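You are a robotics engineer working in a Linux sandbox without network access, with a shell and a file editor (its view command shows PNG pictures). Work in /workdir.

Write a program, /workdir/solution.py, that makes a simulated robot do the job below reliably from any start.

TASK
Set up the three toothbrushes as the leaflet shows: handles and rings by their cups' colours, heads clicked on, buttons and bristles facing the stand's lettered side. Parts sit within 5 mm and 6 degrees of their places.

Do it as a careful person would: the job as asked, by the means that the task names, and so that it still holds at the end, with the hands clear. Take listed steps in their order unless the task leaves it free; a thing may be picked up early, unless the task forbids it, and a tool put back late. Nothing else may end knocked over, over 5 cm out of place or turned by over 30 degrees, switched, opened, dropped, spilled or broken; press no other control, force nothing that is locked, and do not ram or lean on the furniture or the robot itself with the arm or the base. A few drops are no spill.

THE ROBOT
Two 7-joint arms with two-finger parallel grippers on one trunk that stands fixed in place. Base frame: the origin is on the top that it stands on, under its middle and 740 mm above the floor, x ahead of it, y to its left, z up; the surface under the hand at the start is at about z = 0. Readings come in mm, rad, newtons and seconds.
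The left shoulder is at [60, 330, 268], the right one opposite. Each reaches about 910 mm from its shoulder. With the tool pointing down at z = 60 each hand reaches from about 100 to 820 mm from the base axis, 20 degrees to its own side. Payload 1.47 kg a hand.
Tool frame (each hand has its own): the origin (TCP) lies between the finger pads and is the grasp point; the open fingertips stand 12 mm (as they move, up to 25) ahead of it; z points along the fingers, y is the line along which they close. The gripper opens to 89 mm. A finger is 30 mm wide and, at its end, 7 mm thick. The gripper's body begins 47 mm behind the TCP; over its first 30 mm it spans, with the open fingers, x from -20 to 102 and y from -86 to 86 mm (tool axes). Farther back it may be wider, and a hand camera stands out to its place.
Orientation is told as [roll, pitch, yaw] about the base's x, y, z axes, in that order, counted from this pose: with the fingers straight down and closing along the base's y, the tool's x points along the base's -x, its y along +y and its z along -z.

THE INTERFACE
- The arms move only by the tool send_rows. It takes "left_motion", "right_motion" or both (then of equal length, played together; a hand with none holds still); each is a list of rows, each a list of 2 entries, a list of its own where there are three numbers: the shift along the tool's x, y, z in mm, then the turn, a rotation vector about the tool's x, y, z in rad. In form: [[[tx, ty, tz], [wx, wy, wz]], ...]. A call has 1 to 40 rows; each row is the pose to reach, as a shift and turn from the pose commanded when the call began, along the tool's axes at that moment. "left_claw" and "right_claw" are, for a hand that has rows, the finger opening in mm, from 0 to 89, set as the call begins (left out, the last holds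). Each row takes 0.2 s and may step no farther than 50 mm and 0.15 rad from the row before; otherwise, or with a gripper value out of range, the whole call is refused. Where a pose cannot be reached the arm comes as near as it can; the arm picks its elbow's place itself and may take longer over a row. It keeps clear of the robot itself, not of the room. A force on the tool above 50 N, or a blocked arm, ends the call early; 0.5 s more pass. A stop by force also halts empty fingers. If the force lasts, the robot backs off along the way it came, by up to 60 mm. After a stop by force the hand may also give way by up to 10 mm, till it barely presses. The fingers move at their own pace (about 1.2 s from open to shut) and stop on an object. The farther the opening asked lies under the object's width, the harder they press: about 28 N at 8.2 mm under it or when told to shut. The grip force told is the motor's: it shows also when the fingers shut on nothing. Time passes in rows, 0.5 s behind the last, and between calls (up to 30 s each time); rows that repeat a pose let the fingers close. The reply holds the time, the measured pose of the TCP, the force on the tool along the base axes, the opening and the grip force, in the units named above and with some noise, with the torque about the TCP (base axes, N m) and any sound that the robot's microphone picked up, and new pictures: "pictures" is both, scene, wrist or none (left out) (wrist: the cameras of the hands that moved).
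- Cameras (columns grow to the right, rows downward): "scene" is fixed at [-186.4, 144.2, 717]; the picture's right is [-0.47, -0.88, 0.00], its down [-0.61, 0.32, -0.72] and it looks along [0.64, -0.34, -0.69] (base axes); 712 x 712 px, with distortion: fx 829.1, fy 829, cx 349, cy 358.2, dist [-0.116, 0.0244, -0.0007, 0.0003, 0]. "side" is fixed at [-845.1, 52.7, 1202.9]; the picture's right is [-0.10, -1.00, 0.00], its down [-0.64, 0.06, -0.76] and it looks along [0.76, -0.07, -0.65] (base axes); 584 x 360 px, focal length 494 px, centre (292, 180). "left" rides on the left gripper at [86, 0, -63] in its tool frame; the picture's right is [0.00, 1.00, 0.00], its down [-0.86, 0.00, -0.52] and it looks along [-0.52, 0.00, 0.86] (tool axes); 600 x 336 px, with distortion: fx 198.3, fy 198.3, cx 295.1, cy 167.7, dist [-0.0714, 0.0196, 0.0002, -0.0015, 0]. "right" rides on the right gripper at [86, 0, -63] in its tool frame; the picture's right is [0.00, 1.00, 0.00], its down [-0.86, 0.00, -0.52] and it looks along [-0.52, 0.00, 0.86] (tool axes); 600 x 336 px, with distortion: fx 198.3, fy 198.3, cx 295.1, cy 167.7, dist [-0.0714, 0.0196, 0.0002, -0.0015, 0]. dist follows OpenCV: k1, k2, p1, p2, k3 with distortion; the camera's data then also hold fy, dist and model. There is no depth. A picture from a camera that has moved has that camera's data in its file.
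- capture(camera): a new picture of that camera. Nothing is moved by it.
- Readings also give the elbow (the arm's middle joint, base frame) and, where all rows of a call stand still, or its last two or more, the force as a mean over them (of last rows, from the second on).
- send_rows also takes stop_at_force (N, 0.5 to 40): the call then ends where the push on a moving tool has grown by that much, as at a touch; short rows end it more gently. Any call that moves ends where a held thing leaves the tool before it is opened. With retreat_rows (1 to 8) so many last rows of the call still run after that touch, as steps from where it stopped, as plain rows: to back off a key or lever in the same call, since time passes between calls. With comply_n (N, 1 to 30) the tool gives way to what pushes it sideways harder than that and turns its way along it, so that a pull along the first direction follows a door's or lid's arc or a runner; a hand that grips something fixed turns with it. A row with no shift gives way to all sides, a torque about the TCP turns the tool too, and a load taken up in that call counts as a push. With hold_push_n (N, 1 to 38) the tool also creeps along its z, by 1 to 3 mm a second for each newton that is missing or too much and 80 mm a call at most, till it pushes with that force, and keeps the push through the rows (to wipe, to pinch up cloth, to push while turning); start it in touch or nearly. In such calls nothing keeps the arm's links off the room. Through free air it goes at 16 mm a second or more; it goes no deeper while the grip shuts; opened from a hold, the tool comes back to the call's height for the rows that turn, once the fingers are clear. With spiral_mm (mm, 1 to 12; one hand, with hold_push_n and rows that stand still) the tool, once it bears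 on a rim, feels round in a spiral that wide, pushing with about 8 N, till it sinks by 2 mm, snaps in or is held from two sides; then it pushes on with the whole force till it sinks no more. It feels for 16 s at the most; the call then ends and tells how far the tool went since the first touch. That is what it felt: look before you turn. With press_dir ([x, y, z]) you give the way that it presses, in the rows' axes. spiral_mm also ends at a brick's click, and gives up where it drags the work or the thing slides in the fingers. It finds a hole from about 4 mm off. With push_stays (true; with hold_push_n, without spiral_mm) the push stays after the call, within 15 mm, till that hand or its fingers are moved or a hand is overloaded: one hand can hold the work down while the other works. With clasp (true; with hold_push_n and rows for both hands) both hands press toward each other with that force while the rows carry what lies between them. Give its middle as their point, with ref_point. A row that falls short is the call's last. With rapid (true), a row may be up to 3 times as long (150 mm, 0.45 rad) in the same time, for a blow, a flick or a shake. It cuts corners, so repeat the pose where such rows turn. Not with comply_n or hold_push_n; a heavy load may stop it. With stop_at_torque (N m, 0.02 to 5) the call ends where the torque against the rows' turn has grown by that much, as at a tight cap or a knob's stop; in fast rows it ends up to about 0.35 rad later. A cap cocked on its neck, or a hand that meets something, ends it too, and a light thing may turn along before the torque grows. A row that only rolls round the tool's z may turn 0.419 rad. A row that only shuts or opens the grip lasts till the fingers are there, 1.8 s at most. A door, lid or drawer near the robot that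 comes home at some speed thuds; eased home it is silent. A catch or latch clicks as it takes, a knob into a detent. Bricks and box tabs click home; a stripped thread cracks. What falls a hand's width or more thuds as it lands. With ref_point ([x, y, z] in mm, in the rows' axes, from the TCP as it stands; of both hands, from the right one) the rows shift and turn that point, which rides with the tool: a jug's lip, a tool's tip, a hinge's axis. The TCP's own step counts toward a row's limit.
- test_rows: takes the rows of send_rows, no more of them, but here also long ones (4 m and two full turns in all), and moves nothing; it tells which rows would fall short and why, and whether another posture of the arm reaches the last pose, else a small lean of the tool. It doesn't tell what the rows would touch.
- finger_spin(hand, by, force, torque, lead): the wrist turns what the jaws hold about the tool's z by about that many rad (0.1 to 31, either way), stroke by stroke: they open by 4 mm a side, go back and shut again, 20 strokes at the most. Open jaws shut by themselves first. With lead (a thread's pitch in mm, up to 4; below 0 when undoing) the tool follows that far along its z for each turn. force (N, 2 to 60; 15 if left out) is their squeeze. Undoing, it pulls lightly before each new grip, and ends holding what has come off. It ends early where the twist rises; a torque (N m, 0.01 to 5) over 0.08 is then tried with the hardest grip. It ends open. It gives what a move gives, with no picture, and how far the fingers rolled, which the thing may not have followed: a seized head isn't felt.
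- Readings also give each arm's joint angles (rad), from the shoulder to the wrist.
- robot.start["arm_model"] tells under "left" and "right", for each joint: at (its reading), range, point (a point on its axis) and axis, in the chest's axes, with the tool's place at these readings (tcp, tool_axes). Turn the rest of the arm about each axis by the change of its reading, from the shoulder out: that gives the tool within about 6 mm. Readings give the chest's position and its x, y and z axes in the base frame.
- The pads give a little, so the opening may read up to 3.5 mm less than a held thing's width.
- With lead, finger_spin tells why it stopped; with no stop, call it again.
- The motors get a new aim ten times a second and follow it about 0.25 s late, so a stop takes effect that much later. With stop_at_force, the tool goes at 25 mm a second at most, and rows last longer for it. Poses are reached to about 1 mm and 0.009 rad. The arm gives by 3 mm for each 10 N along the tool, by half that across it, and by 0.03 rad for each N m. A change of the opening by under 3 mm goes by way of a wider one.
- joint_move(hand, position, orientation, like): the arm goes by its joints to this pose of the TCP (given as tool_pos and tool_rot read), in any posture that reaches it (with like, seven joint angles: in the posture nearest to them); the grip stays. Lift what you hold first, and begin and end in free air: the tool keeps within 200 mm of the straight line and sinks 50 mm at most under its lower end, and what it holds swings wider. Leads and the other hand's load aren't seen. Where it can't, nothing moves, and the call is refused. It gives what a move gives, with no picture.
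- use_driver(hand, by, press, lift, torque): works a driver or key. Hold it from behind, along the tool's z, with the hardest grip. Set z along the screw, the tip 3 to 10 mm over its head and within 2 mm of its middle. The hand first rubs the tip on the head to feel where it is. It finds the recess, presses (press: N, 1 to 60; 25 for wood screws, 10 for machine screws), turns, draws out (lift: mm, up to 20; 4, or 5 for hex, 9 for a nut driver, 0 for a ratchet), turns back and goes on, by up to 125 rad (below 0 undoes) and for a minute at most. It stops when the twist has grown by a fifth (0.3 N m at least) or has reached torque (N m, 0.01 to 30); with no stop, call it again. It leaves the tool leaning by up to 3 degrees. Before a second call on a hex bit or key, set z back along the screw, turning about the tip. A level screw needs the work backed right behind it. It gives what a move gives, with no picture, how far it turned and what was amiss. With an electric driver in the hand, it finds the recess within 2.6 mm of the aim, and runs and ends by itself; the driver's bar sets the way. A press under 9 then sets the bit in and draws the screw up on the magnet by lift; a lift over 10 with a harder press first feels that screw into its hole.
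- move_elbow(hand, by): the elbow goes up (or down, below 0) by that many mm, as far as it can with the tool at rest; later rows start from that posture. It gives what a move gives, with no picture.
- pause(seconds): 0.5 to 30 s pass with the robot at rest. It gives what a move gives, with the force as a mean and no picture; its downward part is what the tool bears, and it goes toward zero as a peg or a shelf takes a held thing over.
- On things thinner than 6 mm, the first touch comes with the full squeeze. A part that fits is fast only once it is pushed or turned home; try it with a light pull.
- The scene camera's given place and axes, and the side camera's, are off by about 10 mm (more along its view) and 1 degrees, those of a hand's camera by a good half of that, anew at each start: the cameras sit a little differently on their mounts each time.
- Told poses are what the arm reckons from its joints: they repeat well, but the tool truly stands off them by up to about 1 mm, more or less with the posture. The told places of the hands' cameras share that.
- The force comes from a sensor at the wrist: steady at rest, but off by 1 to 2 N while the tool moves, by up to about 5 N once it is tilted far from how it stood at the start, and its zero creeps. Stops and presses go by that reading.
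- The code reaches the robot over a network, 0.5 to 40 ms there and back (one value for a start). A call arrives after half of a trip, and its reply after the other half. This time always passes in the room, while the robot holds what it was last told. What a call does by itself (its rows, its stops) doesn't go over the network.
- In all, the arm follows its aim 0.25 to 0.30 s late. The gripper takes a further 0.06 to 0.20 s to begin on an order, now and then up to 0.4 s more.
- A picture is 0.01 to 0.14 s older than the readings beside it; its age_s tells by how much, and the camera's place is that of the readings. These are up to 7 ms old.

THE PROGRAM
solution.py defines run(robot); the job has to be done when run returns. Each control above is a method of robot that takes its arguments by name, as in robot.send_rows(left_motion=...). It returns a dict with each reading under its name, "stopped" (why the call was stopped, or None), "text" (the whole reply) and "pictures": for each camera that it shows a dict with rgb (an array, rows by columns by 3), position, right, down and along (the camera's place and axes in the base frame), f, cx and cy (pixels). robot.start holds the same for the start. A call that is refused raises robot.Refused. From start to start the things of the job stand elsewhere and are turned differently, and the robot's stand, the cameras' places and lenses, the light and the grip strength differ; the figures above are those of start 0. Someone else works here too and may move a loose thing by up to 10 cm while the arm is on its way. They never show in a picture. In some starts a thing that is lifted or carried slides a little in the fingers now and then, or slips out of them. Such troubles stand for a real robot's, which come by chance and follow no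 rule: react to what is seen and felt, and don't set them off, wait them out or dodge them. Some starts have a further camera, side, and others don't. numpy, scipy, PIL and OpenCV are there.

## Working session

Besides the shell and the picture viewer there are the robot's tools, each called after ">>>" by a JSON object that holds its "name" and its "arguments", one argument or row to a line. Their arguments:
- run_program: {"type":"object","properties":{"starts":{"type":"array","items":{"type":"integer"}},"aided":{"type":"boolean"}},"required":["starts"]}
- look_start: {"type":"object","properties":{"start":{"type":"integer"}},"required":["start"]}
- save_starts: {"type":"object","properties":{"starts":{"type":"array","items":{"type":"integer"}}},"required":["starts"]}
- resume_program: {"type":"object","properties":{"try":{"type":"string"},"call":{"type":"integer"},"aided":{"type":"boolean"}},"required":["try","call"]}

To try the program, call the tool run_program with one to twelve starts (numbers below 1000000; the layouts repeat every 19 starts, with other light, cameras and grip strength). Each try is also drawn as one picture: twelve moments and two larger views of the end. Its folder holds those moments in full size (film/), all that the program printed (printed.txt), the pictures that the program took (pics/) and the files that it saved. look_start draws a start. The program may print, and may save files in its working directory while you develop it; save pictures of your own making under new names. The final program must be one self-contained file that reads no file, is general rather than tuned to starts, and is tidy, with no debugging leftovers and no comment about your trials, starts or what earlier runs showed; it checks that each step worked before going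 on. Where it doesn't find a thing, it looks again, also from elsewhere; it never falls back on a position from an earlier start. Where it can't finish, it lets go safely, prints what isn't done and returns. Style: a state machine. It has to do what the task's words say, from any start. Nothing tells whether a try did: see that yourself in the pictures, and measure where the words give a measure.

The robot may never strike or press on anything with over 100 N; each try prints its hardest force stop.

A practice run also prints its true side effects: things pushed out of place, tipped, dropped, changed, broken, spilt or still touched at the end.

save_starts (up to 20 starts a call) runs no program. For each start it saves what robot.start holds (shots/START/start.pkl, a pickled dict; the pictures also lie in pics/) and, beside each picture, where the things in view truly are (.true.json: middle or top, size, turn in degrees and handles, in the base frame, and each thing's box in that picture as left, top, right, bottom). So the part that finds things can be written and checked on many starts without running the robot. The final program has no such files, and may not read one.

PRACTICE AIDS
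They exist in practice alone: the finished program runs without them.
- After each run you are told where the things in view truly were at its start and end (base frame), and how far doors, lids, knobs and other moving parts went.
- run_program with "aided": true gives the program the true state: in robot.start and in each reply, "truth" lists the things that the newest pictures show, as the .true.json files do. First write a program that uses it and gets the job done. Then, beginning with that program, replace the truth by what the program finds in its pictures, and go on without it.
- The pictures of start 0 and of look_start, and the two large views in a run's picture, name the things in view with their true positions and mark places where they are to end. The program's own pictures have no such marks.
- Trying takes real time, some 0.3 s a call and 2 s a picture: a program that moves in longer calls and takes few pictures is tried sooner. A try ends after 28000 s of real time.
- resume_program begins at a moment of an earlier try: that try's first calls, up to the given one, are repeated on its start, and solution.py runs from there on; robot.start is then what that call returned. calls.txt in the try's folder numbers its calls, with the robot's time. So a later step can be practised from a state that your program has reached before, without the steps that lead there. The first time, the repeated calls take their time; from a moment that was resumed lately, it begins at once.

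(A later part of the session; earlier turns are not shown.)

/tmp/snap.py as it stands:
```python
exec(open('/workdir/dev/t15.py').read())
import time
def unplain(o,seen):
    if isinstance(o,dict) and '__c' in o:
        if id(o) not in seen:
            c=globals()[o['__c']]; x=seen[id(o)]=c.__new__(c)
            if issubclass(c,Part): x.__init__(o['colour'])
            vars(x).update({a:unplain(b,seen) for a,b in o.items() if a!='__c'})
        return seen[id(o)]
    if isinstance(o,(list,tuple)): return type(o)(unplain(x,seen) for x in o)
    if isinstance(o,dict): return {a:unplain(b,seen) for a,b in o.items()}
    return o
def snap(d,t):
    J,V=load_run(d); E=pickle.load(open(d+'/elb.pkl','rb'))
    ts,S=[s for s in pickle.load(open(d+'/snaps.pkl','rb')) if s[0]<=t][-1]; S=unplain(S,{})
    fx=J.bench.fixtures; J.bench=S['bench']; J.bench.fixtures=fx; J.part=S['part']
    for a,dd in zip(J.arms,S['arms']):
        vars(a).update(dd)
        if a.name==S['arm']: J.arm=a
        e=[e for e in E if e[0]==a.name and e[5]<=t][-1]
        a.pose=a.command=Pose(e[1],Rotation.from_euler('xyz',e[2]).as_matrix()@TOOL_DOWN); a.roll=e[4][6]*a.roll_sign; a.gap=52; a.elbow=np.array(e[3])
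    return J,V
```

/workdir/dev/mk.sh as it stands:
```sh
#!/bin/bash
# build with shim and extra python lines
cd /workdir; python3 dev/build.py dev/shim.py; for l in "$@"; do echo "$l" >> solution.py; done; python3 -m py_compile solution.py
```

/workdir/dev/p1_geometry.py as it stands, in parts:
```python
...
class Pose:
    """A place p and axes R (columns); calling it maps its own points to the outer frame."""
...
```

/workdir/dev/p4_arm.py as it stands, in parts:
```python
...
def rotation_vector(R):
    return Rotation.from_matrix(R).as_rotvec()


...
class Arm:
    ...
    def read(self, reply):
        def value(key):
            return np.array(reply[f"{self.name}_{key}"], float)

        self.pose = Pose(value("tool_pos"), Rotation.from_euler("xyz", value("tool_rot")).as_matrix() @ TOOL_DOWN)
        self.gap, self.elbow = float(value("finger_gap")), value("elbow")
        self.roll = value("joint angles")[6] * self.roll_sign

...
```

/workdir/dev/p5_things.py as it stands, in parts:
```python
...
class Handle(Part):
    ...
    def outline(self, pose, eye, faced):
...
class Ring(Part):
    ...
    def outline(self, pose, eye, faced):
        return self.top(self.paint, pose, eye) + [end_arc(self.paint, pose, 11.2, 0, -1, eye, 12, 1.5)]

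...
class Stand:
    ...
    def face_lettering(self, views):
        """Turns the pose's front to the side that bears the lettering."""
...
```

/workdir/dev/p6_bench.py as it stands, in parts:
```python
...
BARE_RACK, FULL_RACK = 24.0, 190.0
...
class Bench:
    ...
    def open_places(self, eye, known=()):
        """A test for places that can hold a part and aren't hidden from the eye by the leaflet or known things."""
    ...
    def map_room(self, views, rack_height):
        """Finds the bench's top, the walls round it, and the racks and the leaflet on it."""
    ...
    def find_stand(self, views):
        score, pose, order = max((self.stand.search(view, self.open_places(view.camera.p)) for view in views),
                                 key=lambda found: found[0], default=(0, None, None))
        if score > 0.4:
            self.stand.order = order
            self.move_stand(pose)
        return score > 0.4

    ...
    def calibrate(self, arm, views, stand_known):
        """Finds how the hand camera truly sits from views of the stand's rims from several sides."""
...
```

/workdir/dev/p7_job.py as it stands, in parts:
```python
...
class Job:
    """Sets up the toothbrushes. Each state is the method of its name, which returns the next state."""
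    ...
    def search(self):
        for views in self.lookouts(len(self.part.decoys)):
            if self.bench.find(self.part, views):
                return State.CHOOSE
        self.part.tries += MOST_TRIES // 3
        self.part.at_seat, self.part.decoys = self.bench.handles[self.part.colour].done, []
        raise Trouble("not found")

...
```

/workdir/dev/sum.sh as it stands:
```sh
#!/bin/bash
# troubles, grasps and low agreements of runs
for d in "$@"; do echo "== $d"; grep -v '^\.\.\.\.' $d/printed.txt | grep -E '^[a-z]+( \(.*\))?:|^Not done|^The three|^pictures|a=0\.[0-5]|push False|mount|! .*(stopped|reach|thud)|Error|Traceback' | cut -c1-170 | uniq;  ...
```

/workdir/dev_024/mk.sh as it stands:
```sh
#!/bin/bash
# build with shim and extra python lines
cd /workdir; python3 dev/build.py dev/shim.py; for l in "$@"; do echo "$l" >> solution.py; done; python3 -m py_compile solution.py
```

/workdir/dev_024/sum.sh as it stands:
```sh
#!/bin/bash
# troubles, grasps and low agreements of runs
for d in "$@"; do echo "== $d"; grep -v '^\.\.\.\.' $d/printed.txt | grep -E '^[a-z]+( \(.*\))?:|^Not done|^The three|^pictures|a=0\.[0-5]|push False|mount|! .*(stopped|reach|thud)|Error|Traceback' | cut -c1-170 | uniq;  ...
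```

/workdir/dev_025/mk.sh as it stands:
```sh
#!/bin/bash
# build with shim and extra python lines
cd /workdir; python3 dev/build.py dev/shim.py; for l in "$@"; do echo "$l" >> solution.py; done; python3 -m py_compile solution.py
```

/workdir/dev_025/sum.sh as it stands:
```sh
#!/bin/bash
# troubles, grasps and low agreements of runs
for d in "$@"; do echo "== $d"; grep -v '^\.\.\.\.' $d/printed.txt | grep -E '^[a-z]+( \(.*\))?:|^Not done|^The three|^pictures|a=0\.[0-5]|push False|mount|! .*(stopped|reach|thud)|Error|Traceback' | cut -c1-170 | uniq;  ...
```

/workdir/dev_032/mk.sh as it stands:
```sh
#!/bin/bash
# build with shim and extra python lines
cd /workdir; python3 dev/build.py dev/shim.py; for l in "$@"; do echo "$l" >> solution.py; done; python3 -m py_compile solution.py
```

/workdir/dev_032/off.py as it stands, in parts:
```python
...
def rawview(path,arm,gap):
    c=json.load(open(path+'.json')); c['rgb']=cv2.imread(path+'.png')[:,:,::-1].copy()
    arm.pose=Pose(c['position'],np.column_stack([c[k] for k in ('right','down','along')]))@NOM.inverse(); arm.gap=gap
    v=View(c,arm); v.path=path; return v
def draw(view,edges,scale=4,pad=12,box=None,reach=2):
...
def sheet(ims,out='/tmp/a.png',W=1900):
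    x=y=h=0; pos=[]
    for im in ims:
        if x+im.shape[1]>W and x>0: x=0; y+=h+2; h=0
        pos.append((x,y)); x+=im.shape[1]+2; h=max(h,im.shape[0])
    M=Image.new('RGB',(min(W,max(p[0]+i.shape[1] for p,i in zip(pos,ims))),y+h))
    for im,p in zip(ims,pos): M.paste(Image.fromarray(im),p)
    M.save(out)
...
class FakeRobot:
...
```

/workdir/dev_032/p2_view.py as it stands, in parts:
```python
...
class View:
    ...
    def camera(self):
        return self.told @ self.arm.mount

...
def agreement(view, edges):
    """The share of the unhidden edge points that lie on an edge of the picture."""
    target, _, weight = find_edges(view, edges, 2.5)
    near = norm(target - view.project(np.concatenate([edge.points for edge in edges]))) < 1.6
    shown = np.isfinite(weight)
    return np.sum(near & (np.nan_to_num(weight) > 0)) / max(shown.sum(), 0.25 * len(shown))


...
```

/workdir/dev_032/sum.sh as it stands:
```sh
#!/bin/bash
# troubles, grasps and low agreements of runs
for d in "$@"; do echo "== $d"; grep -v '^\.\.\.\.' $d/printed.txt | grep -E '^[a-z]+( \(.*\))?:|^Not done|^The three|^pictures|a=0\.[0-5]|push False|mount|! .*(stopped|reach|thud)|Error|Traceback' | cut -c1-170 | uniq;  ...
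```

>>> {"name": "run_program", "arguments": {
  "starts": [100,101,102,103,104,105,106,107,108,109,110,111]
}}

```text
start 100: the program ran to its end; ended at 1592 s after 1380 calls; force stops 0; side effects: none; picture: runs/033_start100/film.png
truly, at the start (base frame, mm): charging stand middle [286.0, -102.0, 17.0], turned 17.0 degrees; pink toothbrush handle middle [127.0, 148.0, 88.0], turned -15.0 degrees; pink ring middle [206.0, -258.0, 4.0], turned -79.0 degrees; yellow toothbrush handle middle [177.0, 99.0, 88.0], turned -70.0 degrees; yellow ring middle [213.0, 35.0, 4.0], turned -40.0 degrees; teal toothbrush handle middle [78.0, 198.0, 88.0], turned -35.0 degrees; teal ring middle [130.0, -168.0, 4.0], turned 131.0 degrees; brush head middle [451.0, -178.0, 52.0], turned -65.0 degrees; brush head middle [494.0, -221.0, 52.0], turned -30.0 degrees; brush head middle [537.0, -263.0, 52.0], turned -10.0 degrees; leaflet middle [522.0, 35.0, 133.0], turned -38.0 degrees
truly, at the end (base frame, mm): charging stand middle [286.0, -102.0, 17.0], turned 17.0 degrees; pink toothbrush handle middle [212.0, -118.0, 91.0], turned 17.0 degrees; pink ring middle [206.0, -258.0, 4.0], turned -79.0 degrees; yellow toothbrush handle middle [285.0, -96.0, 91.0], turned 17.0 degrees; yellow ring middle [285.0, -97.0, 150.0], turned 62.0 degrees; teal toothbrush handle middle [350.0, -300.0, 12.0], turned 10.0 degrees; teal ring middle [130.0, -168.0, 4.0], turned 131.0 degrees; brush head middle [451.0, -178.0, 52.0], turned -65.0 degrees; brush head middle [494.0, -221.0, 52.0], turned -30.0 degrees; brush head middle [537.0, -263.0, 52.0], turned -10.0 degrees; leaflet middle [522.0, 35.0, 133.0], turned -38.0 degrees
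place (teal handle): its place isn't in sight
place (teal handle): it slipped out of the fingers
place (teal handle): it slipped out of the fingers
locate (pink ring): no hand can look at it
locate (pink ring): no hand can look at it
search (pink ring): not found
locate (pink ring): no hand can look at it
locate (pink ring): no hand can look at it
search (pink ring): not found
nudge (head for the yellow handle): no hand can get at it
nudge (head for the yellow handle): no hand can get at it
nudge (head for the yellow handle): no hand can get at it
nudge (head for the yellow handle): no hand can get at it
nudge (head for the yellow handle): no hand can get at it
nudge (head for the yellow handle): no hand can get at it
Not done: teal handle, pink ring, teal ring, head for the yellow handle, head for the pink handle, head for the teal handle.

start 101: the program ran to its end; ended at 908 s after 649 calls; force stops 0; side effects: none; picture: runs/033_start101/film.png
truly, at the start (base frame, mm): charging stand middle [331.0, -74.0, 17.0], turned -74.0 degrees; pink toothbrush handle middle [163.0, 113.0, 88.0], turned -15.0 degrees; pink ring middle [234.0, -151.0, 4.0], turned -110.0 degrees; yellow toothbrush handle middle [212.0, 64.0, 88.0], turned -70.0 degrees; yellow ring middle [120.0, -207.0, 4.0], turned 0.0 degrees; teal toothbrush handle middle [113.0, 163.0, 88.0], turned -35.0 degrees; teal ring middle [243.0, -211.0, 4.0], turned 102.0 degrees; brush head middle [486.0, -213.0, 52.0], turned -65.0 degrees; brush head middle [529.0, -256.0, 52.0], turned -30.0 degrees; brush head middle [572.0, -299.0, 52.0], turned -10.0 degrees; leaflet middle [540.0, 43.0, 133.0], turned -43.0 degrees
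truly, at the end (base frame, mm): charging stand middle [331.0, -74.0, 17.0], turned -74.0 degrees; pink toothbrush handle middle [315.0, 0.0, 91.0], turned -73.0 degrees; pink ring middle [315.0, 0.0, 150.0], turned 118.0 degrees; yellow toothbrush handle middle [336.0, -73.0, 91.0], turned -73.0 degrees; yellow ring middle [336.0, -73.0, 150.0], turned -69.0 degrees; teal toothbrush handle middle [358.0, -145.0, 91.0], turned -72.0 degrees; teal ring middle [359.0, -145.0, 150.0], turned 52.0 degrees; brush head middle [335.0, -74.0, 194.0], turned -72.0 degrees; brush head middle [314.0, 0.0, 194.0], turned -73.0 degrees; brush head middle [357.0, -146.0, 194.0], turned -74.0 degrees; leaflet middle [540.0, 43.0, 133.0], turned -43.0 degrees
search (yellow ring): not found
The three toothbrushes are set up.

start 102: the program ran to its end; ended at 697 s after 485 calls; force stops 0; side effects: none; picture: runs/033_start102/film.png
truly, at the start (base frame, mm): charging stand middle [408.0, -119.0, 17.0], turned 104.0 degrees; pink toothbrush handle middle [269.0, 78.0, 88.0], turned -15.0 degrees; pink ring middle [527.0, -245.0, 4.0], turned 104.0 degrees; yellow toothbrush handle middle [318.0, 28.0, 88.0], turned -70.0 degrees; yellow ring middle [260.0, -155.0, 4.0], turned 125.0 degrees; teal toothbrush handle middle [219.0, 127.0, 88.0], turned -35.0 degrees; teal ring middle [342.0, -274.0, 4.0], turned -29.0 degrees; brush head middle [592.0, -248.0, 52.0], turned -65.0 degrees; brush head middle [636.0, -291.0, 52.0], turned -30.0 degrees; brush head middle [678.0, -334.0, 52.0], turned -10.0 degrees; leaflet middle [574.0, 33.0, 133.0], turned -43.0 degrees
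truly, at the end (base frame, mm): charging stand middle [408.0, -119.0, 17.0], turned 104.0 degrees; pink toothbrush handle middle [421.0, -195.0, 91.0], turned 101.0 degrees; pink ring middle [421.0, -195.0, 150.0], turned 74.0 degrees; yellow toothbrush handle middle [402.0, -120.0, 91.0], turned 104.0 degrees; yellow ring middle [402.0, -120.0, 150.0], turned 94.0 degrees; teal toothbrush handle middle [383.0, -47.0, 91.0], turned 104.0 degrees; teal ring middle [383.0, -48.0, 150.0], turned -139.0 degrees; brush head middle [423.0, -194.0, 194.0], turned 105.0 degrees; brush head middle [385.0, -47.0, 194.0], turned 104.0 degrees; brush head middle [403.0, -120.0, 194.0], turned 104.0 degrees; leaflet middle [574.0, 33.0, 133.0], turned -43.0 degrees
The three toothbrushes are set up.

start 103: the program ran to its end; ended at 680 s after 456 calls; force stops 0; side effects: none; picture: runs/033_start103/film.png
truly, at the start (base frame, mm): charging stand middle [345.0, 186.0, 17.0], turned -179.0 degrees; pink toothbrush handle middle [395.0, 415.0, 88.0], turned -60.0 degrees; pink ring middle [207.0, 81.0, 4.0], turned 34.0 degrees; yellow toothbrush handle middle [395.0, 345.0, 88.0], turned -115.0 degrees; yellow ring middle [235.0, 339.0, 4.0], turned 31.0 degrees; teal toothbrush handle middle [395.0, 485.0, 88.0], turned -80.0 degrees; teal ring middle [151.0, 182.0, 4.0], turned 45.0 degrees; brush head middle [393.0, -44.0, 52.0], turned -110.0 degrees; brush head middle [393.0, -105.0, 52.0], turned -75.0 degrees; brush head middle [394.0, -166.0, 52.0], turned -55.0 degrees; leaflet middle [590.0, -25.0, 133.0], turned -90.0 degrees
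truly, at the end (base frame, mm): charging stand middle [345.0, 186.0, 17.0], turned -179.0 degrees; pink toothbrush handle middle [421.0, 180.0, 91.0], turned -179.0 degrees; pink ring middle [421.0, 180.0, 150.0], turned 65.0 degrees; yellow toothbrush handle middle [345.0, 179.0, 91.0], turned -179.0 degrees; yellow ring middle [345.0, 179.0, 150.0], turned -38.0 degrees; teal toothbrush handle middle [270.0, 178.0, 91.0], turned -178.0 degrees; teal ring middle [269.0, 177.0, 150.0], turned 17.0 degrees; brush head middle [345.0, 180.0, 194.0], turned -179.0 degrees; brush head middle [421.0, 182.0, 194.0], turned -179.0 degrees; brush head middle [270.0, 179.0, 194.0], turned -178.0 degrees
The three toothbrushes are set up.

start 104: the program ran to its end; ended at 646 s after 462 calls; force stops 0; side effects: none; picture: runs/033_start104/film.png
truly, at the start (base frame, mm): charging stand middle [363.0, -204.0, 17.0], turned -53.0 degrees; pink toothbrush handle middle [233.0, 42.0, 88.0], turned -15.0 degrees; pink ring middle [467.0, -375.0, 4.0], turned 19.0 degrees; yellow toothbrush handle middle [283.0, -7.0, 88.0], turned -70.0 degrees; yellow ring middle [182.0, -93.0, 4.0], turned -45.0 degrees; teal toothbrush handle middle [184.0, 92.0, 88.0], turned -35.0 degrees; teal ring middle [283.0, -313.0, 4.0], turned -30.0 degrees; brush head middle [557.0, -284.0, 52.0], turned -65.0 degrees; brush head middle [600.0, -327.0, 52.0], turned -30.0 degrees; brush head middle [643.0, -369.0, 52.0], turned -10.0 degrees; leaflet middle [527.0, -12.0, 133.0], turned -45.0 degrees
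truly, at the end (base frame, mm): charging stand middle [363.0, -204.0, 17.0], turned -53.0 degrees; pink toothbrush handle middle [323.0, -139.0, 91.0], turned -55.0 degrees; pink ring middle [323.0, -138.0, 150.0], turned -68.0 degrees; yellow toothbrush handle middle [368.0, -201.0, 91.0], turned -54.0 degrees; yellow ring middle [367.0, -200.0, 150.0], turned -134.0 degrees; teal toothbrush handle middle [413.0, -261.0, 91.0], turned -54.0 degrees; teal ring middle [413.0, -261.0, 150.0], turned -38.0 degrees; brush head middle [322.0, -140.0, 194.0], turned -53.0 degrees; brush head middle [367.0, -201.0, 194.0], turned -54.0 degrees; brush head middle [412.0, -262.0, 194.0], turned -53.0 degrees; leaflet middle [527.0, -12.0, 133.0], turned -45.0 degrees
The three toothbrushes are set up.

start 105: the simulator could not run this start; take another

start 106: the program ran to its end; ended at 694 s after 495 calls; force stops 0; side effects: none; picture: runs/033_start106/film.png
truly, at the start (base frame, mm): charging stand middle [398.0, -138.0, 17.0], turned -37.0 degrees; pink toothbrush handle middle [269.0, 78.0, 88.0], turned -15.0 degrees; pink ring middle [290.0, -230.0, 4.0], turned 74.0 degrees; yellow toothbrush handle middle [318.0, 28.0, 88.0], turned -70.0 degrees; yellow ring middle [241.0, -195.0, 4.0], turned -163.0 degrees; teal toothbrush handle middle [219.0, 127.0, 88.0], turned -35.0 degrees; teal ring middle [397.0, -301.0, 4.0], turned -104.0 degrees; brush head middle [592.0, -248.0, 52.0], turned -65.0 degrees; brush head middle [636.0, -291.0, 52.0], turned -30.0 degrees; brush head middle [678.0, -334.0, 52.0], turned -10.0 degrees; leaflet middle [700.0, -124.0, 133.0], turned -45.0 degrees
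truly, at the end (base frame, mm): charging stand middle [398.0, -138.0, 17.0], turned -37.0 degrees; pink toothbrush handle middle [341.0, -87.0, 91.0], turned -37.0 degrees; pink ring middle [340.0, -87.0, 150.0], turned -19.0 degrees; yellow toothbrush handle middle [402.0, -134.0, 91.0], turned -37.0 degrees; yellow ring middle [402.0, -133.0, 150.0], turned 146.0 degrees; teal toothbrush handle middle [463.0, -179.0, 91.0], turned -38.0 degrees; teal ring middle [464.0, -178.0, 150.0], turned 104.0 degrees; brush head middle [401.0, -135.0, 194.0], turned -36.0 degrees; brush head middle [462.0, -180.0, 194.0], turned -38.0 degrees; brush head middle [340.0, -88.0, 194.0], turned -37.0 degrees
place (pink ring): stopped in row 2 (left hand): the held thing left the tool; the commanded pose is now the measured one
recover (pink ring): the left hand fell short of its aim
The three toothbrushes are set up.

start 107: the program ran to its end; ended at 692 s after 486 calls; force stops 0; side effects: none; picture: runs/033_start107/film.png
truly, at the start (base frame, mm): charging stand middle [458.0, -207.0, 17.0], turned -67.0 degrees; pink toothbrush handle middle [269.0, 7.0, 88.0], turned -15.0 degrees; pink ring middle [349.0, -271.0, 4.0], turned -145.0 degrees; yellow toothbrush handle middle [318.0, -42.0, 88.0], turned -70.0 degrees; yellow ring middle [187.0, -232.0, 4.0], turned -174.0 degrees; teal toothbrush handle middle [219.0, 57.0, 88.0], turned -35.0 degrees; teal ring middle [321.0, -234.0, 4.0], turned 85.0 degrees; brush head middle [592.0, -319.0, 52.0], turned -65.0 degrees; brush head middle [636.0, -362.0, 52.0], turned -30.0 degrees; brush head middle [678.0, -405.0, 52.0], turned -10.0 degrees; leaflet middle [639.0, -93.0, 133.0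], turned -49.0 degrees
truly, at the end (base frame, mm): charging stand middle [458.0, -207.0, 17.0], turned -67.0 degrees; pink toothbrush handle middle [435.0, -133.0, 91.0], turned -67.0 degrees; pink ring middle [435.0, -133.0, 150.0], turned -128.0 degrees; yellow toothbrush handle middle [464.0, -204.0, 91.0], turned -67.0 degrees; yellow ring middle [465.0, -204.0, 150.0], turned -176.0 degrees; teal toothbrush handle middle [494.0, -275.0, 91.0], turned -69.0 degrees; teal ring middle [494.0, -274.0, 150.0], turned -176.0 degrees; brush head middle [463.0, -205.0, 194.0], turned -67.0 degrees; brush head middle [433.0, -134.0, 194.0], turned -68.0 degrees; brush head middle [492.0, -275.0, 194.0], turned -67.0 degrees; leaflet middle [639.0, -93.0, 133.0], turned -49.0 degrees
The three toothbrushes are set up.

start 108: the program ran to its end; ended at 652 s after 452 calls; force stops 0; side effects: none; picture: runs/033_start108/film.png
truly, at the start (base frame, mm): charging stand middle [390.0, -155.0, 17.0], turned -25.0 degrees; pink toothbrush handle middle [233.0, 42.0, 88.0], turned -15.0 degrees; pink ring middle [490.0, -294.0, 4.0], turned 122.0 degrees; yellow toothbrush handle middle [283.0, -7.0, 88.0], turned -70.0 degrees; yellow ring middle [172.0, -335.0, 4.0], turned -73.0 degrees; teal toothbrush handle middle [184.0, 92.0, 88.0], turned -35.0 degrees; teal ring middle [317.0, -265.0, 4.0], turned 120.0 degrees; brush head middle [557.0, -284.0, 52.0], turned -65.0 degrees; brush head middle [600.0, -327.0, 52.0], turned -30.0 degrees; brush head middle [643.0, -369.0, 52.0], turned -10.0 degrees; leaflet middle [564.0, 20.0, 133.0], turned -46.0 degrees
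truly, at the end (base frame, mm): charging stand middle [390.0, -155.0, 17.0], turned -25.0 degrees; pink toothbrush handle middle [324.0, -117.0, 91.0], turned -24.0 degrees; pink ring middle [324.0, -117.0, 150.0], turned -17.0 degrees; yellow toothbrush handle middle [394.0, -150.0, 91.0], turned -25.0 degrees; yellow ring middle [394.0, -150.0, 150.0], turned 170.0 degrees; teal toothbrush handle middle [462.0, -182.0, 91.0], turned -24.0 degrees; teal ring middle [463.0, -182.0, 150.0], turned 0.0 degrees; brush head middle [393.0, -151.0, 194.0], turned -25.0 degrees; brush head middle [462.0, -183.0, 194.0], turned -24.0 degrees; brush head middle [323.0, -118.0, 194.0], turned -26.0 degrees; leaflet middle [564.0, 20.0, 133.0], turned -46.0 degrees
The three toothbrushes are set up.

start 109: the program ran to its end; ended at 687 s after 491 calls; force stops 0; side effects: none; picture: runs/033_start109/film.png
truly, at the start (base frame, mm): charging stand middle [430.0, 109.0, 17.0], turned -80.0 degrees; pink toothbrush handle middle [445.0, 365.0, 88.0], turned -60.0 degrees; pink ring middle [142.0, 63.0, 4.0], turned 93.0 degrees; yellow toothbrush handle middle [445.0, 295.0, 88.0], turned -115.0 degrees; yellow ring middle [374.0, 267.0, 4.0], turned -167.0 degrees; teal toothbrush handle middle [445.0, 435.0, 88.0], turned -80.0 degrees; teal ring middle [209.0, 232.0, 4.0], turned 104.0 degrees; brush head middle [443.0, -94.0, 52.0], turned -110.0 degrees; brush head middle [443.0, -155.0, 52.0], turned -75.0 degrees; brush head middle [444.0, -216.0, 52.0], turned -55.0 degrees; leaflet middle [631.0, 109.0, 133.0], turned -88.0 degrees
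truly, at the end (base frame, mm): charging stand middle [430.0, 109.0, 17.0], turned -80.0 degrees; pink toothbrush handle middle [423.0, 185.0, 91.0], turned -79.0 degrees; pink ring middle [423.0, 186.0, 150.0], turned -37.0 degrees; yellow toothbrush handle middle [436.0, 109.0, 91.0], turned -80.0 degrees; yellow ring middle [436.0, 109.0, 150.0], turned 158.0 degrees; teal toothbrush handle middle [450.0, 34.0, 91.0], turned -81.0 degrees; teal ring middle [449.0, 34.0, 150.0], turned 174.0 degrees; brush head middle [434.0, 109.0, 194.0], turned -80.0 degrees; brush head middle [422.0, 185.0, 194.0], turned -81.0 degrees; brush head middle [448.0, 34.0, 194.0], turned -80.0 degrees
The three toothbrushes are set up.

start 110: the program ran to its end; ended at 709 s after 482 calls; force stops 0; side effects: none; picture: runs/033_start110/film.png
truly, at the start (base frame, mm): charging stand middle [420.0, 209.0, 17.0], turned -93.0 degrees; pink toothbrush handle middle [445.0, 465.0, 88.0], turned -60.0 degrees; pink ring middle [264.0, 140.0, 4.0], turned -44.0 degrees; yellow toothbrush handle middle [445.0, 395.0, 88.0], turned -115.0 degrees; yellow ring middle [340.0, 361.0, 4.0], turned 16.0 degrees; teal toothbrush handle middle [445.0, 535.0, 88.0], turned -80.0 degrees; teal ring middle [282.0, 380.0, 4.0], turned 17.0 degrees; brush head middle [443.0, 6.0, 52.0], turned -110.0 degrees; brush head middle [443.0, -55.0, 52.0], turned -75.0 degrees; brush head middle [444.0, -116.0, 52.0], turned -55.0 degrees; leaflet middle [616.0, 97.0, 133.0], turned -98.0 degrees
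truly, at the end (base frame, mm): charging stand middle [420.0, 209.0, 17.0], turned -93.0 degrees; pink toothbrush handle middle [431.0, 285.0, 91.0], turned -93.0 degrees; pink ring middle [431.0, 285.0, 150.0], turned 115.0 degrees; yellow toothbrush handle middle [426.0, 208.0, 91.0], turned -93.0 degrees; yellow ring middle [426.0, 208.0, 150.0], turned -7.0 degrees; teal toothbrush handle middle [422.0, 132.0, 91.0], turned -94.0 degrees; teal ring middle [422.0, 132.0, 150.0], turned -146.0 degrees; brush head middle [424.0, 208.0, 194.0], turned -94.0 degrees; brush head middle [429.0, 285.0, 194.0], turned -95.0 degrees; brush head middle [421.0, 132.0, 194.0], turned -95.0 degrees
The three toothbrushes are set up.

start 111: the program ran to its end; ended at 636 s after 440 calls; force stops 0; side effects: none; picture: runs/033_start111/film.png
truly, at the start (base frame, mm): charging stand middle [408.0, 214.0, 17.0], turned -70.0 degrees; pink toothbrush handle middle [445.0, 465.0, 88.0], turned -60.0 degrees; pink ring middle [128.0, 142.0, 4.0], turned 76.0 degrees; yellow toothbrush handle middle [445.0, 395.0, 88.0], turned -115.0 degrees; yellow ring middle [235.0, 296.0, 4.0], turned -92.0 degrees; teal toothbrush handle middle [445.0, 535.0, 88.0], turned -80.0 degrees; teal ring middle [225.0, 198.0, 4.0], turned -17.0 degrees; brush head middle [443.0, 6.0, 52.0], turned -110.0 degrees; brush head middle [443.0, -55.0, 52.0], turned -75.0 degrees; brush head middle [444.0, -116.0, 52.0], turned -55.0 degrees; leaflet middle [623.0, 58.0, 133.0], turned -86.0 degrees
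truly, at the end (base frame, mm): charging stand middle [408.0, 214.0, 17.0], turned -70.0 degrees; pink toothbrush handle middle [387.0, 288.0, 91.0], turned -69.0 degrees; pink ring middle [388.0, 287.0, 150.0], turned 37.0 degrees; yellow toothbrush handle middle [413.0, 215.0, 91.0], turned -69.0 degrees; yellow ring middle [414.0, 215.0, 150.0], turned -54.0 degrees; teal toothbrush handle middle [441.0, 144.0, 91.0], turned -69.0 degrees; teal ring middle [441.0, 145.0, 150.0], turned -39.0 degrees; brush head middle [412.0, 215.0, 194.0], turned -70.0 degrees; brush head middle [386.0, 287.0, 194.0], turned -70.0 degrees; brush head middle [439.0, 144.0, 194.0], turned -69.0 degrees
The three toothbrushes are set up.
```

```bash
cd /workdir; cp solution.py dev/solution_033.py; cp -r dev dev_033; wc -l runs/033_start100/calls.txt; head -3 runs/033_start100/calls.txt; ls runs/033_start100/pics | grep png | wc -l
```

```text
1380 runs/033_start100/calls.txt
1 0.1 s test_rows
2 1.8 s send_rows
3 2.6 s send_rows
165
```

View /workdir/runs/033_start100/film.png

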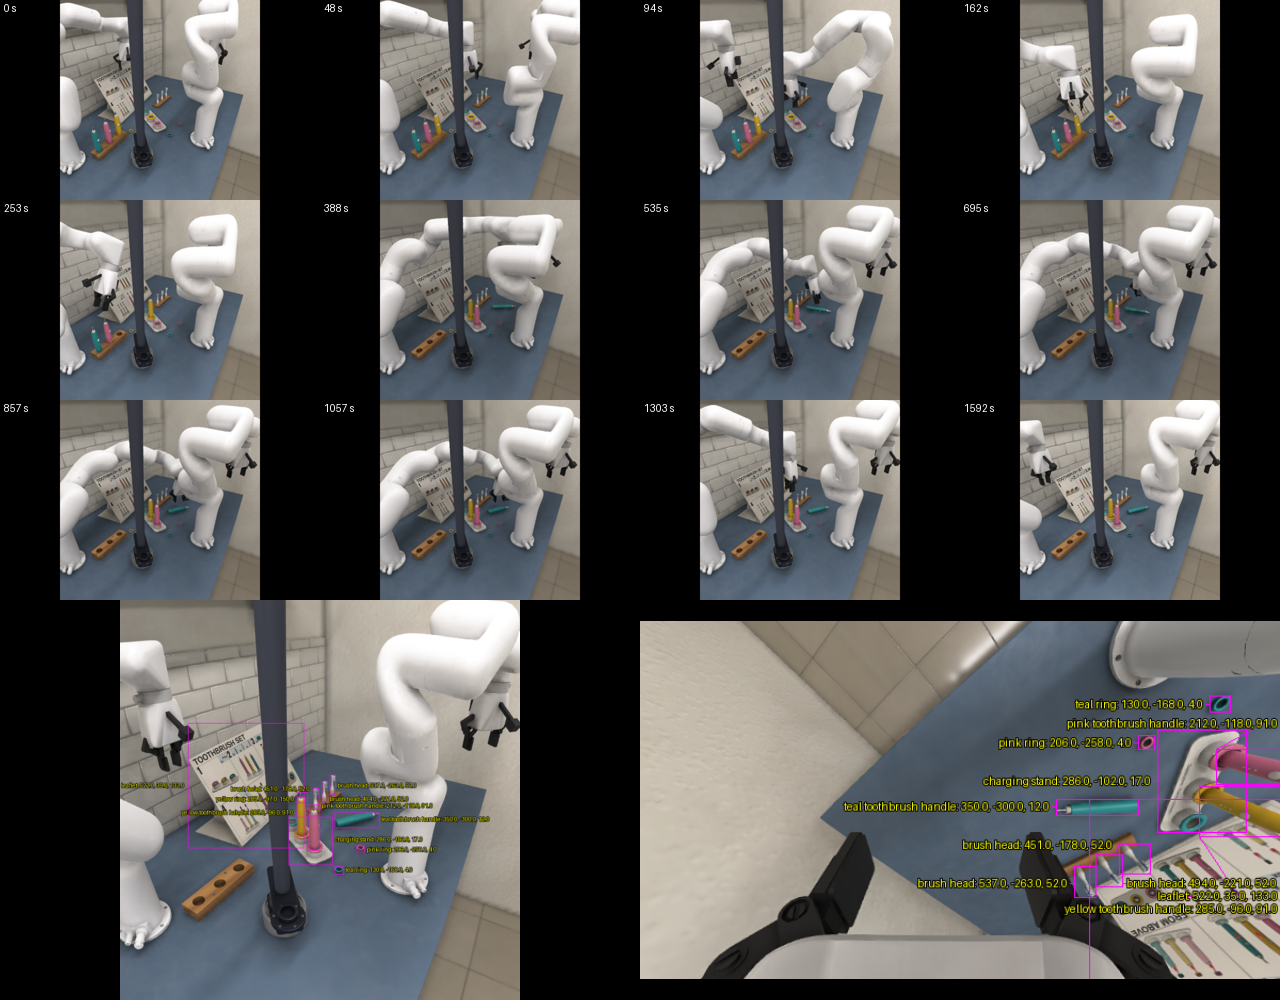

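```bash
cd /workdir; bash dev/mk.sh "MOST_TROUBLES=8"
```

```text
2161 lines
```

>>> {"name": "run_program", "arguments": {
  "starts": [100,101,119,124,138,143],
  "aided": true
}}

```text
start 100: the program ran to its end; ended at 828 s after 626 calls; force stops 0; side effects: none; picture: runs/034_start100/film.png
truly, at the start (base frame, mm): charging stand middle [286.0, -102.0, 17.0], turned 17.0 degrees; pink toothbrush handle middle [127.0, 148.0, 88.0], turned -15.0 degrees; pink ring middle [206.0, -258.0, 4.0], turned -79.0 degrees; yellow toothbrush handle middle [177.0, 99.0, 88.0], turned -70.0 degrees; yellow ring middle [213.0, 35.0, 4.0], turned -40.0 degrees; teal toothbrush handle middle [78.0, 198.0, 88.0], turned -35.0 degrees; teal ring middle [130.0, -168.0, 4.0], turned 131.0 degrees; brush head middle [451.0, -178.0, 52.0], turned -65.0 degrees; brush head middle [494.0, -221.0, 52.0], turned -30.0 degrees; brush head middle [537.0, -263.0, 52.0], turned -10.0 degrees; leaflet middle [522.0, 35.0, 133.0], turned -38.0 degrees
truly, at the end (base frame, mm): charging stand middle [286.0, -102.0, 17.0], turned 17.0 degrees; pink toothbrush handle middle [211.0, -119.0, 91.0], turned 17.0 degrees; pink ring middle [211.0, -119.0, 150.0], turned -100.0 degrees; yellow toothbrush handle middle [285.0, -96.0, 91.0], turned 17.0 degrees; yellow ring middle [285.0, -97.0, 150.0], turned 61.0 degrees; teal toothbrush handle middle [357.0, -75.0, 91.0], turned 18.0 degrees; teal ring middle [357.0, -75.0, 150.0], turned -47.0 degrees; brush head middle [285.0, -98.0, 194.0], turned 16.0 degrees; brush head middle [357.0, -76.0, 194.0], turned 17.0 degrees; brush head middle [212.0, -120.0, 194.0], turned 17.0 degrees; leaflet middle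 [522.0, 35.0, 133.0], turned -38.0 degrees
he three toothbrushes are set up.
..................................................................................................................................................................................................................................................................................................................................................................................................................................................................................................................................................................................................................................................................................................................................................................................................................................................................................................................................................................................................................................................................................................................................................................................................................................................................................................................................................................................................................................................................................................................................................................................................................................................................................................................................................................................................................................................................................................................................................................................................................................................................................................................................................................................................................................................................................................................................................................................................................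..............................................................................
pictures 68 troubles 1 done 9 drops 0 tests 143 15 109 real 1170

start 101: the program ran to its end; ended at 1021 s after 750 calls; force stops 0; side effects: none; picture: runs/034_start101/film.png
truly, at the start (base frame, mm): charging stand middle [331.0, -74.0, 17.0], turned -74.0 degrees; pink toothbrush handle middle [163.0, 113.0, 88.0], turned -15.0 degrees; pink ring middle [234.0, -151.0, 4.0], turned -110.0 degrees; yellow toothbrush handle middle [212.0, 64.0, 88.0], turned -70.0 degrees; yellow ring middle [120.0, -207.0, 4.0], turned 0.0 degrees; teal toothbrush handle middle [113.0, 163.0, 88.0], turned -35.0 degrees; teal ring middle [243.0, -211.0, 4.0], turned 102.0 degrees; brush head middle [486.0, -213.0, 52.0], turned -65.0 degrees; brush head middle [529.0, -256.0, 52.0], turned -30.0 degrees; brush head middle [572.0, -299.0, 52.0], turned -10.0 degrees; leaflet middle [540.0, 43.0, 133.0], turned -43.0 degrees
truly, at the end (base frame, mm): charging stand middle [331.0, -74.0, 17.0], turned -74.0 degrees; pink toothbrush handle middle [316.0, 0.0, 91.0], turned -73.0 degrees; pink ring middle [316.0, 0.0, 150.0], turned 120.0 degrees; yellow toothbrush handle middle [336.0, -73.0, 91.0], turned -74.0 degrees; yellow ring middle [336.0, -74.0, 150.0], turned -69.0 degrees; teal toothbrush handle middle [358.0, -146.0, 91.0], turned -73.0 degrees; teal ring middle [358.0, -146.0, 150.0], turned -106.0 degrees; brush head middle [335.0, -74.0, 194.0], turned -74.0 degrees; brush head middle [314.0, 0.0, 194.0], turned -74.0 degrees; brush head middle [356.0, -147.0, 194.0], turned -74.0 degrees; leaflet middle [540.0, 43.0, 133.0], turned -43.0 degrees

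The three toothbrushes are set up.
.............................................................................................................................................................................................................................................................................................................................................................................................................................................................................................................................................................................................................................................................................................................................................................................................................................................................................................................................................................................................................................................................................................................................................................................................................................................................................................................................................................................................................................................................................................................................................................................................................................................................................................................................................................................................................................................................................................................................................................................................................................................................................................................................................................................................................................................................................................................................................................................................................................................................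...................................
pictures 89 troubles 1 done 9 drops 0 tests 142 2 98 real 1282

start 119: the program ran to its end; ended at 890 s after 639 calls; force stops 0; side effects: none; picture: runs/034_start119/film.png
truly, at the start (base frame, mm): charging stand middle [286.0, -102.0, 17.0], turned 17.0 degrees; pink toothbrush handle middle [127.0, 148.0, 88.0], turned -15.0 degrees; pink ring middle [206.0, -258.0, 4.0], turned -79.0 degrees; yellow toothbrush handle middle [177.0, 99.0, 88.0], turned -70.0 degrees; yellow ring middle [213.0, 35.0, 4.0], turned -40.0 degrees; teal toothbrush handle middle [78.0, 198.0, 88.0], turned -35.0 degrees; teal ring middle [130.0, -168.0, 4.0], turned 131.0 degrees; brush head middle [451.0, -178.0, 52.0], turned -65.0 degrees; brush head middle [494.0, -221.0, 52.0], turned -30.0 degrees; brush head middle [537.0, -263.0, 52.0], turned -10.0 degrees; leaflet middle [522.0, 35.0, 133.0], turned -38.0 degrees
truly, at the end (base frame, mm): charging stand middle [286.0, -102.0, 17.0], turned 17.0 degrees; pink toothbrush handle middle [212.0, -118.0, 91.0], turned 17.0 degrees; pink ring middle [212.0, -118.0, 150.0], turned 63.0 degrees; yellow toothbrush handle middle [285.0, -96.0, 91.0], turned 17.0 degrees; yellow ring middle [285.0, -96.0, 150.0], turned 62.0 degrees; teal toothbrush handle middle [357.0, -74.0, 91.0], turned 18.0 degrees; teal ring middle [358.0, -74.0, 150.0], turned -44.0 degrees; brush head middle [286.0, -98.0, 194.0], turned 16.0 degrees; brush head middle [213.0, -120.0, 194.0], turned 16.0 degrees; brush head middle [358.0, -75.0, 194.0], turned 17.0 degrees; leaflet middle [522.0, 35.0, 133.0], turned -38.0 degrees
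he three toothbrushes are set up.
..............................................................................................................................................................................................................................................................................................................................................................................................................................................................................................................................................................................................................................................................................................................................................................................................................................................................................................................................................................................................................................................................................................................................................................................................................................................................................................................................................................................................................................................................................................................................................................................................................................................................................................................................................................................................................................................................................................................................................................................................................................................................................................................................................................................................................................................................................................................................................................................................................................................................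..................................
pictures 77 troubles 3 done 9 drops 0 tests 164 26 135 real 1245

start 124: the program ran to its end; ended at 866 s after 604 calls; force stops 0; side effects: none; picture: runs/034_start124/film.png
truly, at the start (base frame, mm): charging stand middle [333.0, -100.0, 17.0], turned -60.0 degrees; pink toothbrush handle middle [163.0, 113.0, 88.0], turned -15.0 degrees; pink ring middle [399.0, -298.0, 4.0], turned -14.0 degrees; yellow toothbrush handle middle [212.0, 64.0, 88.0], turned -70.0 degrees; yellow ring middle [217.0, -149.0, 4.0], turned 109.0 degrees; teal toothbrush handle middle [113.0, 163.0, 88.0], turned -35.0 degrees; teal ring middle [231.0, -289.0, 4.0], turned -174.0 degrees; brush head middle [486.0, -213.0, 52.0], turned -65.0 degrees; brush head middle [529.0, -256.0, 52.0], turned -30.0 degrees; brush head middle [572.0, -299.0, 52.0], turned -10.0 degrees; leaflet middle [475.0, 48.0, 133.0], turned -41.0 degrees
truly, at the end (base frame, mm): charging stand middle [334.0, -100.0, 17.0], turned -60.0 degrees; pink toothbrush handle middle [301.0, -32.0, 91.0], turned -62.0 degrees; pink ring middle [301.0, -32.0, 150.0], turned 54.0 degrees; yellow toothbrush handle middle [339.0, -97.0, 91.0], turned -60.0 degrees; yellow ring middle [340.0, -98.0, 150.0], turned 16.0 degrees; teal toothbrush handle middle [377.0, -161.0, 91.0], turned -60.0 degrees; teal ring middle [377.0, -161.0, 150.0], turned 151.0 degrees; brush head middle [338.0, -98.0, 194.0], turned -59.0 degrees; brush head middle [376.0, -162.0, 194.0], turned -60.0 degrees; brush head middle [299.0, -32.0, 194.0], turned -60.0 degrees; leaflet middle [475.0, 48.0, 133.0], turned -41.0 degrees

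The three toothbrushes are set up.
.............................................................................................................................................................................................................................................................................................................................................................................................................................................................................................................................................................................................................................................................................................................................................................................................................................................................................................................................................................................................................................................................................................................................................................................................................................................................................................................................................................................................................................................................................................................................................................................................................................................................................................................................................................................................................................................................................................................................................................................................................................................................................................................................................................................................................................................................................................................................................................................................................................................................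...................................
pictures 65 troubles 2 done 9 drops 0 tests 114 1 89 real 1135

start 138: the program ran to its end; ended at 958 s after 691 calls; force stops 0; side effects: none; picture: runs/034_start138/film.png
truly, at the start (base frame, mm): charging stand middle [286.0, -102.0, 17.0], turned 17.0 degrees; pink toothbrush handle middle [127.0, 148.0, 88.0], turned -15.0 degrees; pink ring middle [206.0, -258.0, 4.0], turned -79.0 degrees; yellow toothbrush handle middle [177.0, 99.0, 88.0], turned -70.0 degrees; yellow ring middle [213.0, 35.0, 4.0], turned -40.0 degrees; teal toothbrush handle middle [78.0, 198.0, 88.0], turned -35.0 degrees; teal ring middle [130.0, -168.0, 4.0], turned 131.0 degrees; brush head middle [451.0, -178.0, 52.0], turned -65.0 degrees; brush head middle [494.0, -221.0, 52.0], turned -30.0 degrees; brush head middle [537.0, -263.0, 52.0], turned -10.0 degrees; leaflet middle [522.0, 35.0, 133.0], turned -38.0 degrees
truly, at the end (base frame, mm): charging stand middle [286.0, -102.0, 17.0], turned 17.0 degrees; pink toothbrush handle middle [212.0, -118.0, 91.0], turned 18.0 degrees; pink ring middle [212.0, -119.0, 150.0], turned 164.0 degrees; yellow toothbrush handle middle [285.0, -97.0, 91.0], turned 17.0 degrees; yellow ring middle [285.0, -97.0, 150.0], turned 108.0 degrees; teal toothbrush handle middle [358.0, -75.0, 91.0], turned 16.0 degrees; teal ring middle [358.0, -76.0, 150.0], turned -45.0 degrees; brush head middle [286.0, -98.0, 194.0], turned 17.0 degrees; brush head middle [212.0, -120.0, 194.0], turned 17.0 degrees; brush head middle [358.0, -77.0, 194.0], turned 17.0 degrees; leaflet middle [522.0, 35.0, 133.0], turned -38.0 degrees
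he three toothbrushes are set up.
..............................................................................................................................................................................................................................................................................................................................................................................................................................................................................................................................................................................................................................................................................................................................................................................................................................................................................................................................................................................................................................................................................................................................................................................................................................................................................................................................................................................................................................................................................................................................................................................................................................................................................................................................................................................................................................................................................................................................................................................................................................................................................................................................................................................................................................................................................................................................................................................................................................................................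..................................
pictures 72 troubles 1 done 9 drops 0 tests 145 12 125 real 1314

start 143: the program ran to its end; ended at 767 s after 531 calls; force stops 0; side effects: none; picture: runs/034_start143/film.png
truly, at the start (base frame, mm): charging stand middle [333.0, -100.0, 17.0], turned -60.0 degrees; pink toothbrush handle middle [163.0, 113.0, 88.0], turned -15.0 degrees; pink ring middle [399.0, -298.0, 4.0], turned -14.0 degrees; yellow toothbrush handle middle [212.0, 64.0, 88.0], turned -70.0 degrees; yellow ring middle [217.0, -149.0, 4.0], turned 109.0 degrees; teal toothbrush handle middle [113.0, 163.0, 88.0], turned -35.0 degrees; teal ring middle [231.0, -289.0, 4.0], turned -174.0 degrees; brush head middle [486.0, -213.0, 52.0], turned -65.0 degrees; brush head middle [529.0, -256.0, 52.0], turned -30.0 degrees; brush head middle [572.0, -299.0, 52.0], turned -10.0 degrees; leaflet middle [475.0, 48.0, 133.0], turned -41.0 degrees
truly, at the end (base frame, mm): charging stand middle [334.0, -100.0, 17.0], turned -60.0 degrees; pink toothbrush handle middle [300.0, -30.0, 91.0], turned -59.0 degrees; pink ring middle [300.0, -30.0, 150.0], turned 52.0 degrees; yellow toothbrush handle middle [339.0, -97.0, 91.0], turned -60.0 degrees; yellow ring middle [338.0, -97.0, 150.0], turned 14.0 degrees; teal toothbrush handle middle [377.0, -161.0, 91.0], turned -60.0 degrees; teal ring middle [377.0, -162.0, 150.0], turned -10.0 degrees; brush head middle [337.0, -98.0, 194.0], turned -59.0 degrees; brush head middle [376.0, -162.0, 194.0], turned -60.0 degrees; brush head middle [298.0, -31.0, 194.0], turned -60.0 degrees; leaflet middle [475.0, 48.0, 133.0], turned -41.0 degrees

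The three toothbrushes are set up.
.............................................................................................................................................................................................................................................................................................................................................................................................................................................................................................................................................................................................................................................................................................................................................................................................................................................................................................................................................................................................................................................................................................................................................................................................................................................................................................................................................................................................................................................................................................................................................................................................................................................................................................................................................................................................................................................................................................................................................................................................................................................................................................................................................................................................................................................................................................................................................................................................................................................................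...................................
pictures 62 troubles 0 done 9 drops 0 tests 111 0 92 real 1049
```

```bash
cd /workdir; cp dev/solution_033.py solution.py; bash dev/sum.sh runs/034_start* | cut -c1-150; ls runs/033_start100/pics | grep png | sort -n | head -40 | tr '\n' ' '
```

```text
== runs/034_start100
    mount left [-8.5  4.3  3.5] [-0.3  0.1  0.1]
    mount right [  5.3   3.6 -17.7] [-0.5  0.1  0. ]
place (teal handle): its place isn't in sight
The three toothbrushes are set up.
pictures 68 troubles 1 done 9 drops 0 tests 143 15 109 real 1170
== runs/034_start101
    mount left [ 1.2  4.  -3.9] [-0.1  0.2  0.1]
    mount right [ 1.6 -1.  -0.6] [-0.1  0.3  0.2]
    #31 yellow handle IN_CUP+ a=0.56 d=[ 0.1 -0.2  0. ] err [ 2.  -1.2  0.1] yaw 0.5 tilt 1.3/0
    #42 yellow ring LYING x1 a=0.00 at [ 185.8 -191.9   11.5] err [-150.2 -117.9 -138.5] tilt 90.0/0
    #43 yellow ring LYING x1 a=0.00 at [ 185.8 -191.9   11.5] err [-150.2 -117.9 -138.5] tilt 90.0/0
search (yellow ring): not found
The three toothbrushes are set up.
pictures 89 troubles 1 done 9 drops 0 tests 142 2 98 real 1282
== runs/034_start119
    mount left [ 0.5 -1.  -5.3] [0.5 0.2 0.1]
    mount right [ 4.4 -3.5  5.1] [0.1 0.4 0.3]
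    #24 pink handle GRIPPED+ a=0.59 d=[-0.2 -0.5 -0.2] err [-0.6 -0.  -0.3] yaw -9.9 tilt 0.2/1
place (pink handle): its place isn't in sight
place (teal handle): its place isn't in sight
place (pink ring): there is no way to its place
    #57 teal ring GRIPPED a=0.50 d=[ 0.  -0.  -0.2] err [-1.4  0.7 -0.6] tilt 0.4/0
The three toothbrushes are set up.
pictures 77 troubles 3 done 9 drops 0 tests 164 26 135 real 1245
== runs/034_start124
    mount left [-1.4  5.3  9.1] [-0.1 -0.1 -0.1]
    mount right [-1.  -4.  -4.9] [0.5 0.1 0.1]
locate (teal handle): no hand can look at it
The three toothbrushes are set up.
pictures 65 troubles 2 done 9 drops 0 tests 114 1 89 real 1135
== runs/034_start138
    mount left [-0.8 -1.5 -6.7] [-0.3  0.4  0.2]
    mount right [ 3.9  0.6 -7.3] [-0.5  0.5  0.3]
    #19 pink handle STANDING a=0.15 d=[-2.8  1.3  0. ] err [-13.7   5.4  -0. ] yaw -30.0 tilt 0.1/0
place (teal handle): its place isn't in sight
The three toothbrushes are set up.
pictures 72 troubles 1 done 9 drops 0 tests 145 12 125 real 1314
== runs/034_start143
    mount left [ 1.8 -0.3 -1.1] [-0.3  0.3  0.2]
    mount right [-0.7 -2.3 -4.1] [0.1 0.  0. ]
    #19 pink handle STANDING a=0.08 d=[ 1.8 -1.9 -0. ] err [-7.2  8.3 -0.1] yaw -30.0 tilt 0.5/0
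    #20 pink handle STANDING a=0.06 d=[ 1.8 -3.  -0. ] err [-7.2  7.2 -0.1] yaw -30.0 tilt 0.5/0
    #40 teal ring GRIPPED a=0.57 d=[-0.7 -1.5 -0.7] err [ 0.3 -1.1 -0.7] tilt 0.2/1
The three toothbrushes are set up.
pictures 62 troubles 0 done 9 drops 0 tests 111 0 92 real 1049
000_left.png 000_right.png 000_scene.png 000_side.png 003_left.png 009_left.png 015_left.png 018_right.png 024_right.png 030_right.png 035_left.png 041_left.png 047_left.png 051_left.png 072_right.png 080_right.png 088_right.png 093_right.png 099_right.png 105_right.png 111_right.png 114_right.png 142_left.png 152_left.png 167_left.png 172_left.png 183_left.png 193_left.png 208_left.png 231_left.png 252_left.png 257_left.png 268_left.png 272_left.png 286_left.png 290_left.png 296_left.png 310_left.png 314_left.png 319_left.png 
```

```bash
cd /workdir; cat > /tmp/raw.py <<'EOF'
exec(open('/tmp/snap.py').read())
def load_raw(d,n=None):
    J=Job(FakeRobot(int(d.split('start')[-1]))); A={a.name:a for a in J.arms}
    P=[f[:-4] for f in sorted(glob.glob(d+'/pics/*.png'),key=lambda f:int(os.path.basename(f).split('_')[0])) if not os.path.basename(f).startswith('000_')]
    V=[rawview(p,A[p.split('_')[-1]],88.8) for p in P[:n]]
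    for k,v in enumerate(V): v.k=k
    return J,V
EOF
cat > /tmp/e.py <<'EOF'
exec(open('/tmp/raw.py').read())
J,V=load_raw('runs/033_start100',18); b=J.bench; L,R_=J.arms
J.views=V[:6]; J.map_room(FULL_RACK); print(b.find_stand(J.views))
print(b.calibrate(L,V[6:10],False),L.mount.p); b.stand.face_lettering(V[6:10])
ims=[]
for vs in (V[10:14],V[14:18]):
    R_.mount=Pose()
    print([(v.tool.p.round().tolist(),round(float(b.stand.search(v,b.open_places(v.camera.p))[0]),2)) for v in vs])
    print(b.calibrate(R_,vs,True),R_.mount.p,np.degrees(rotation_vector(R_.mount.R)),[agreement(v,b.stand.outline(b.stand.pose,v.camera.p)).round(2) for v in vs])
    ims+=[draw(v,b.stand.outline(b.stand.pose,v.camera.p),1,box=(0,0,600,336)) for v in vs]
sheet(ims,W=1810)
EOF
python3 /tmp/e.py
```

```text
True
True [-8.78  4.15  3.51]
[([286.0, -97.0, 137.0], 0.62), ([283.0, -97.0, 137.0], 0.6), ([284.0, -95.0, 136.0], 0.65), ([283.0, -95.0, 276.0], 0.78)]
False [0. 0. 0.] [0. 0. 0.] [np.float64(0.23), np.float64(0.09), np.float64(0.25), np.float64(0.41)]
[([283.0, -95.0, 137.0], 0.64), ([283.0, -97.0, 137.0], 0.62), ([286.0, -97.0, 137.0], 0.62), ([286.0, -97.0, 276.0], 0.83)]
False [0. 0. 0.] [0. 0. 0.] [np.float64(0.3), np.float64(0.09), np.float64(0.23), np.float64(0.39)]
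```

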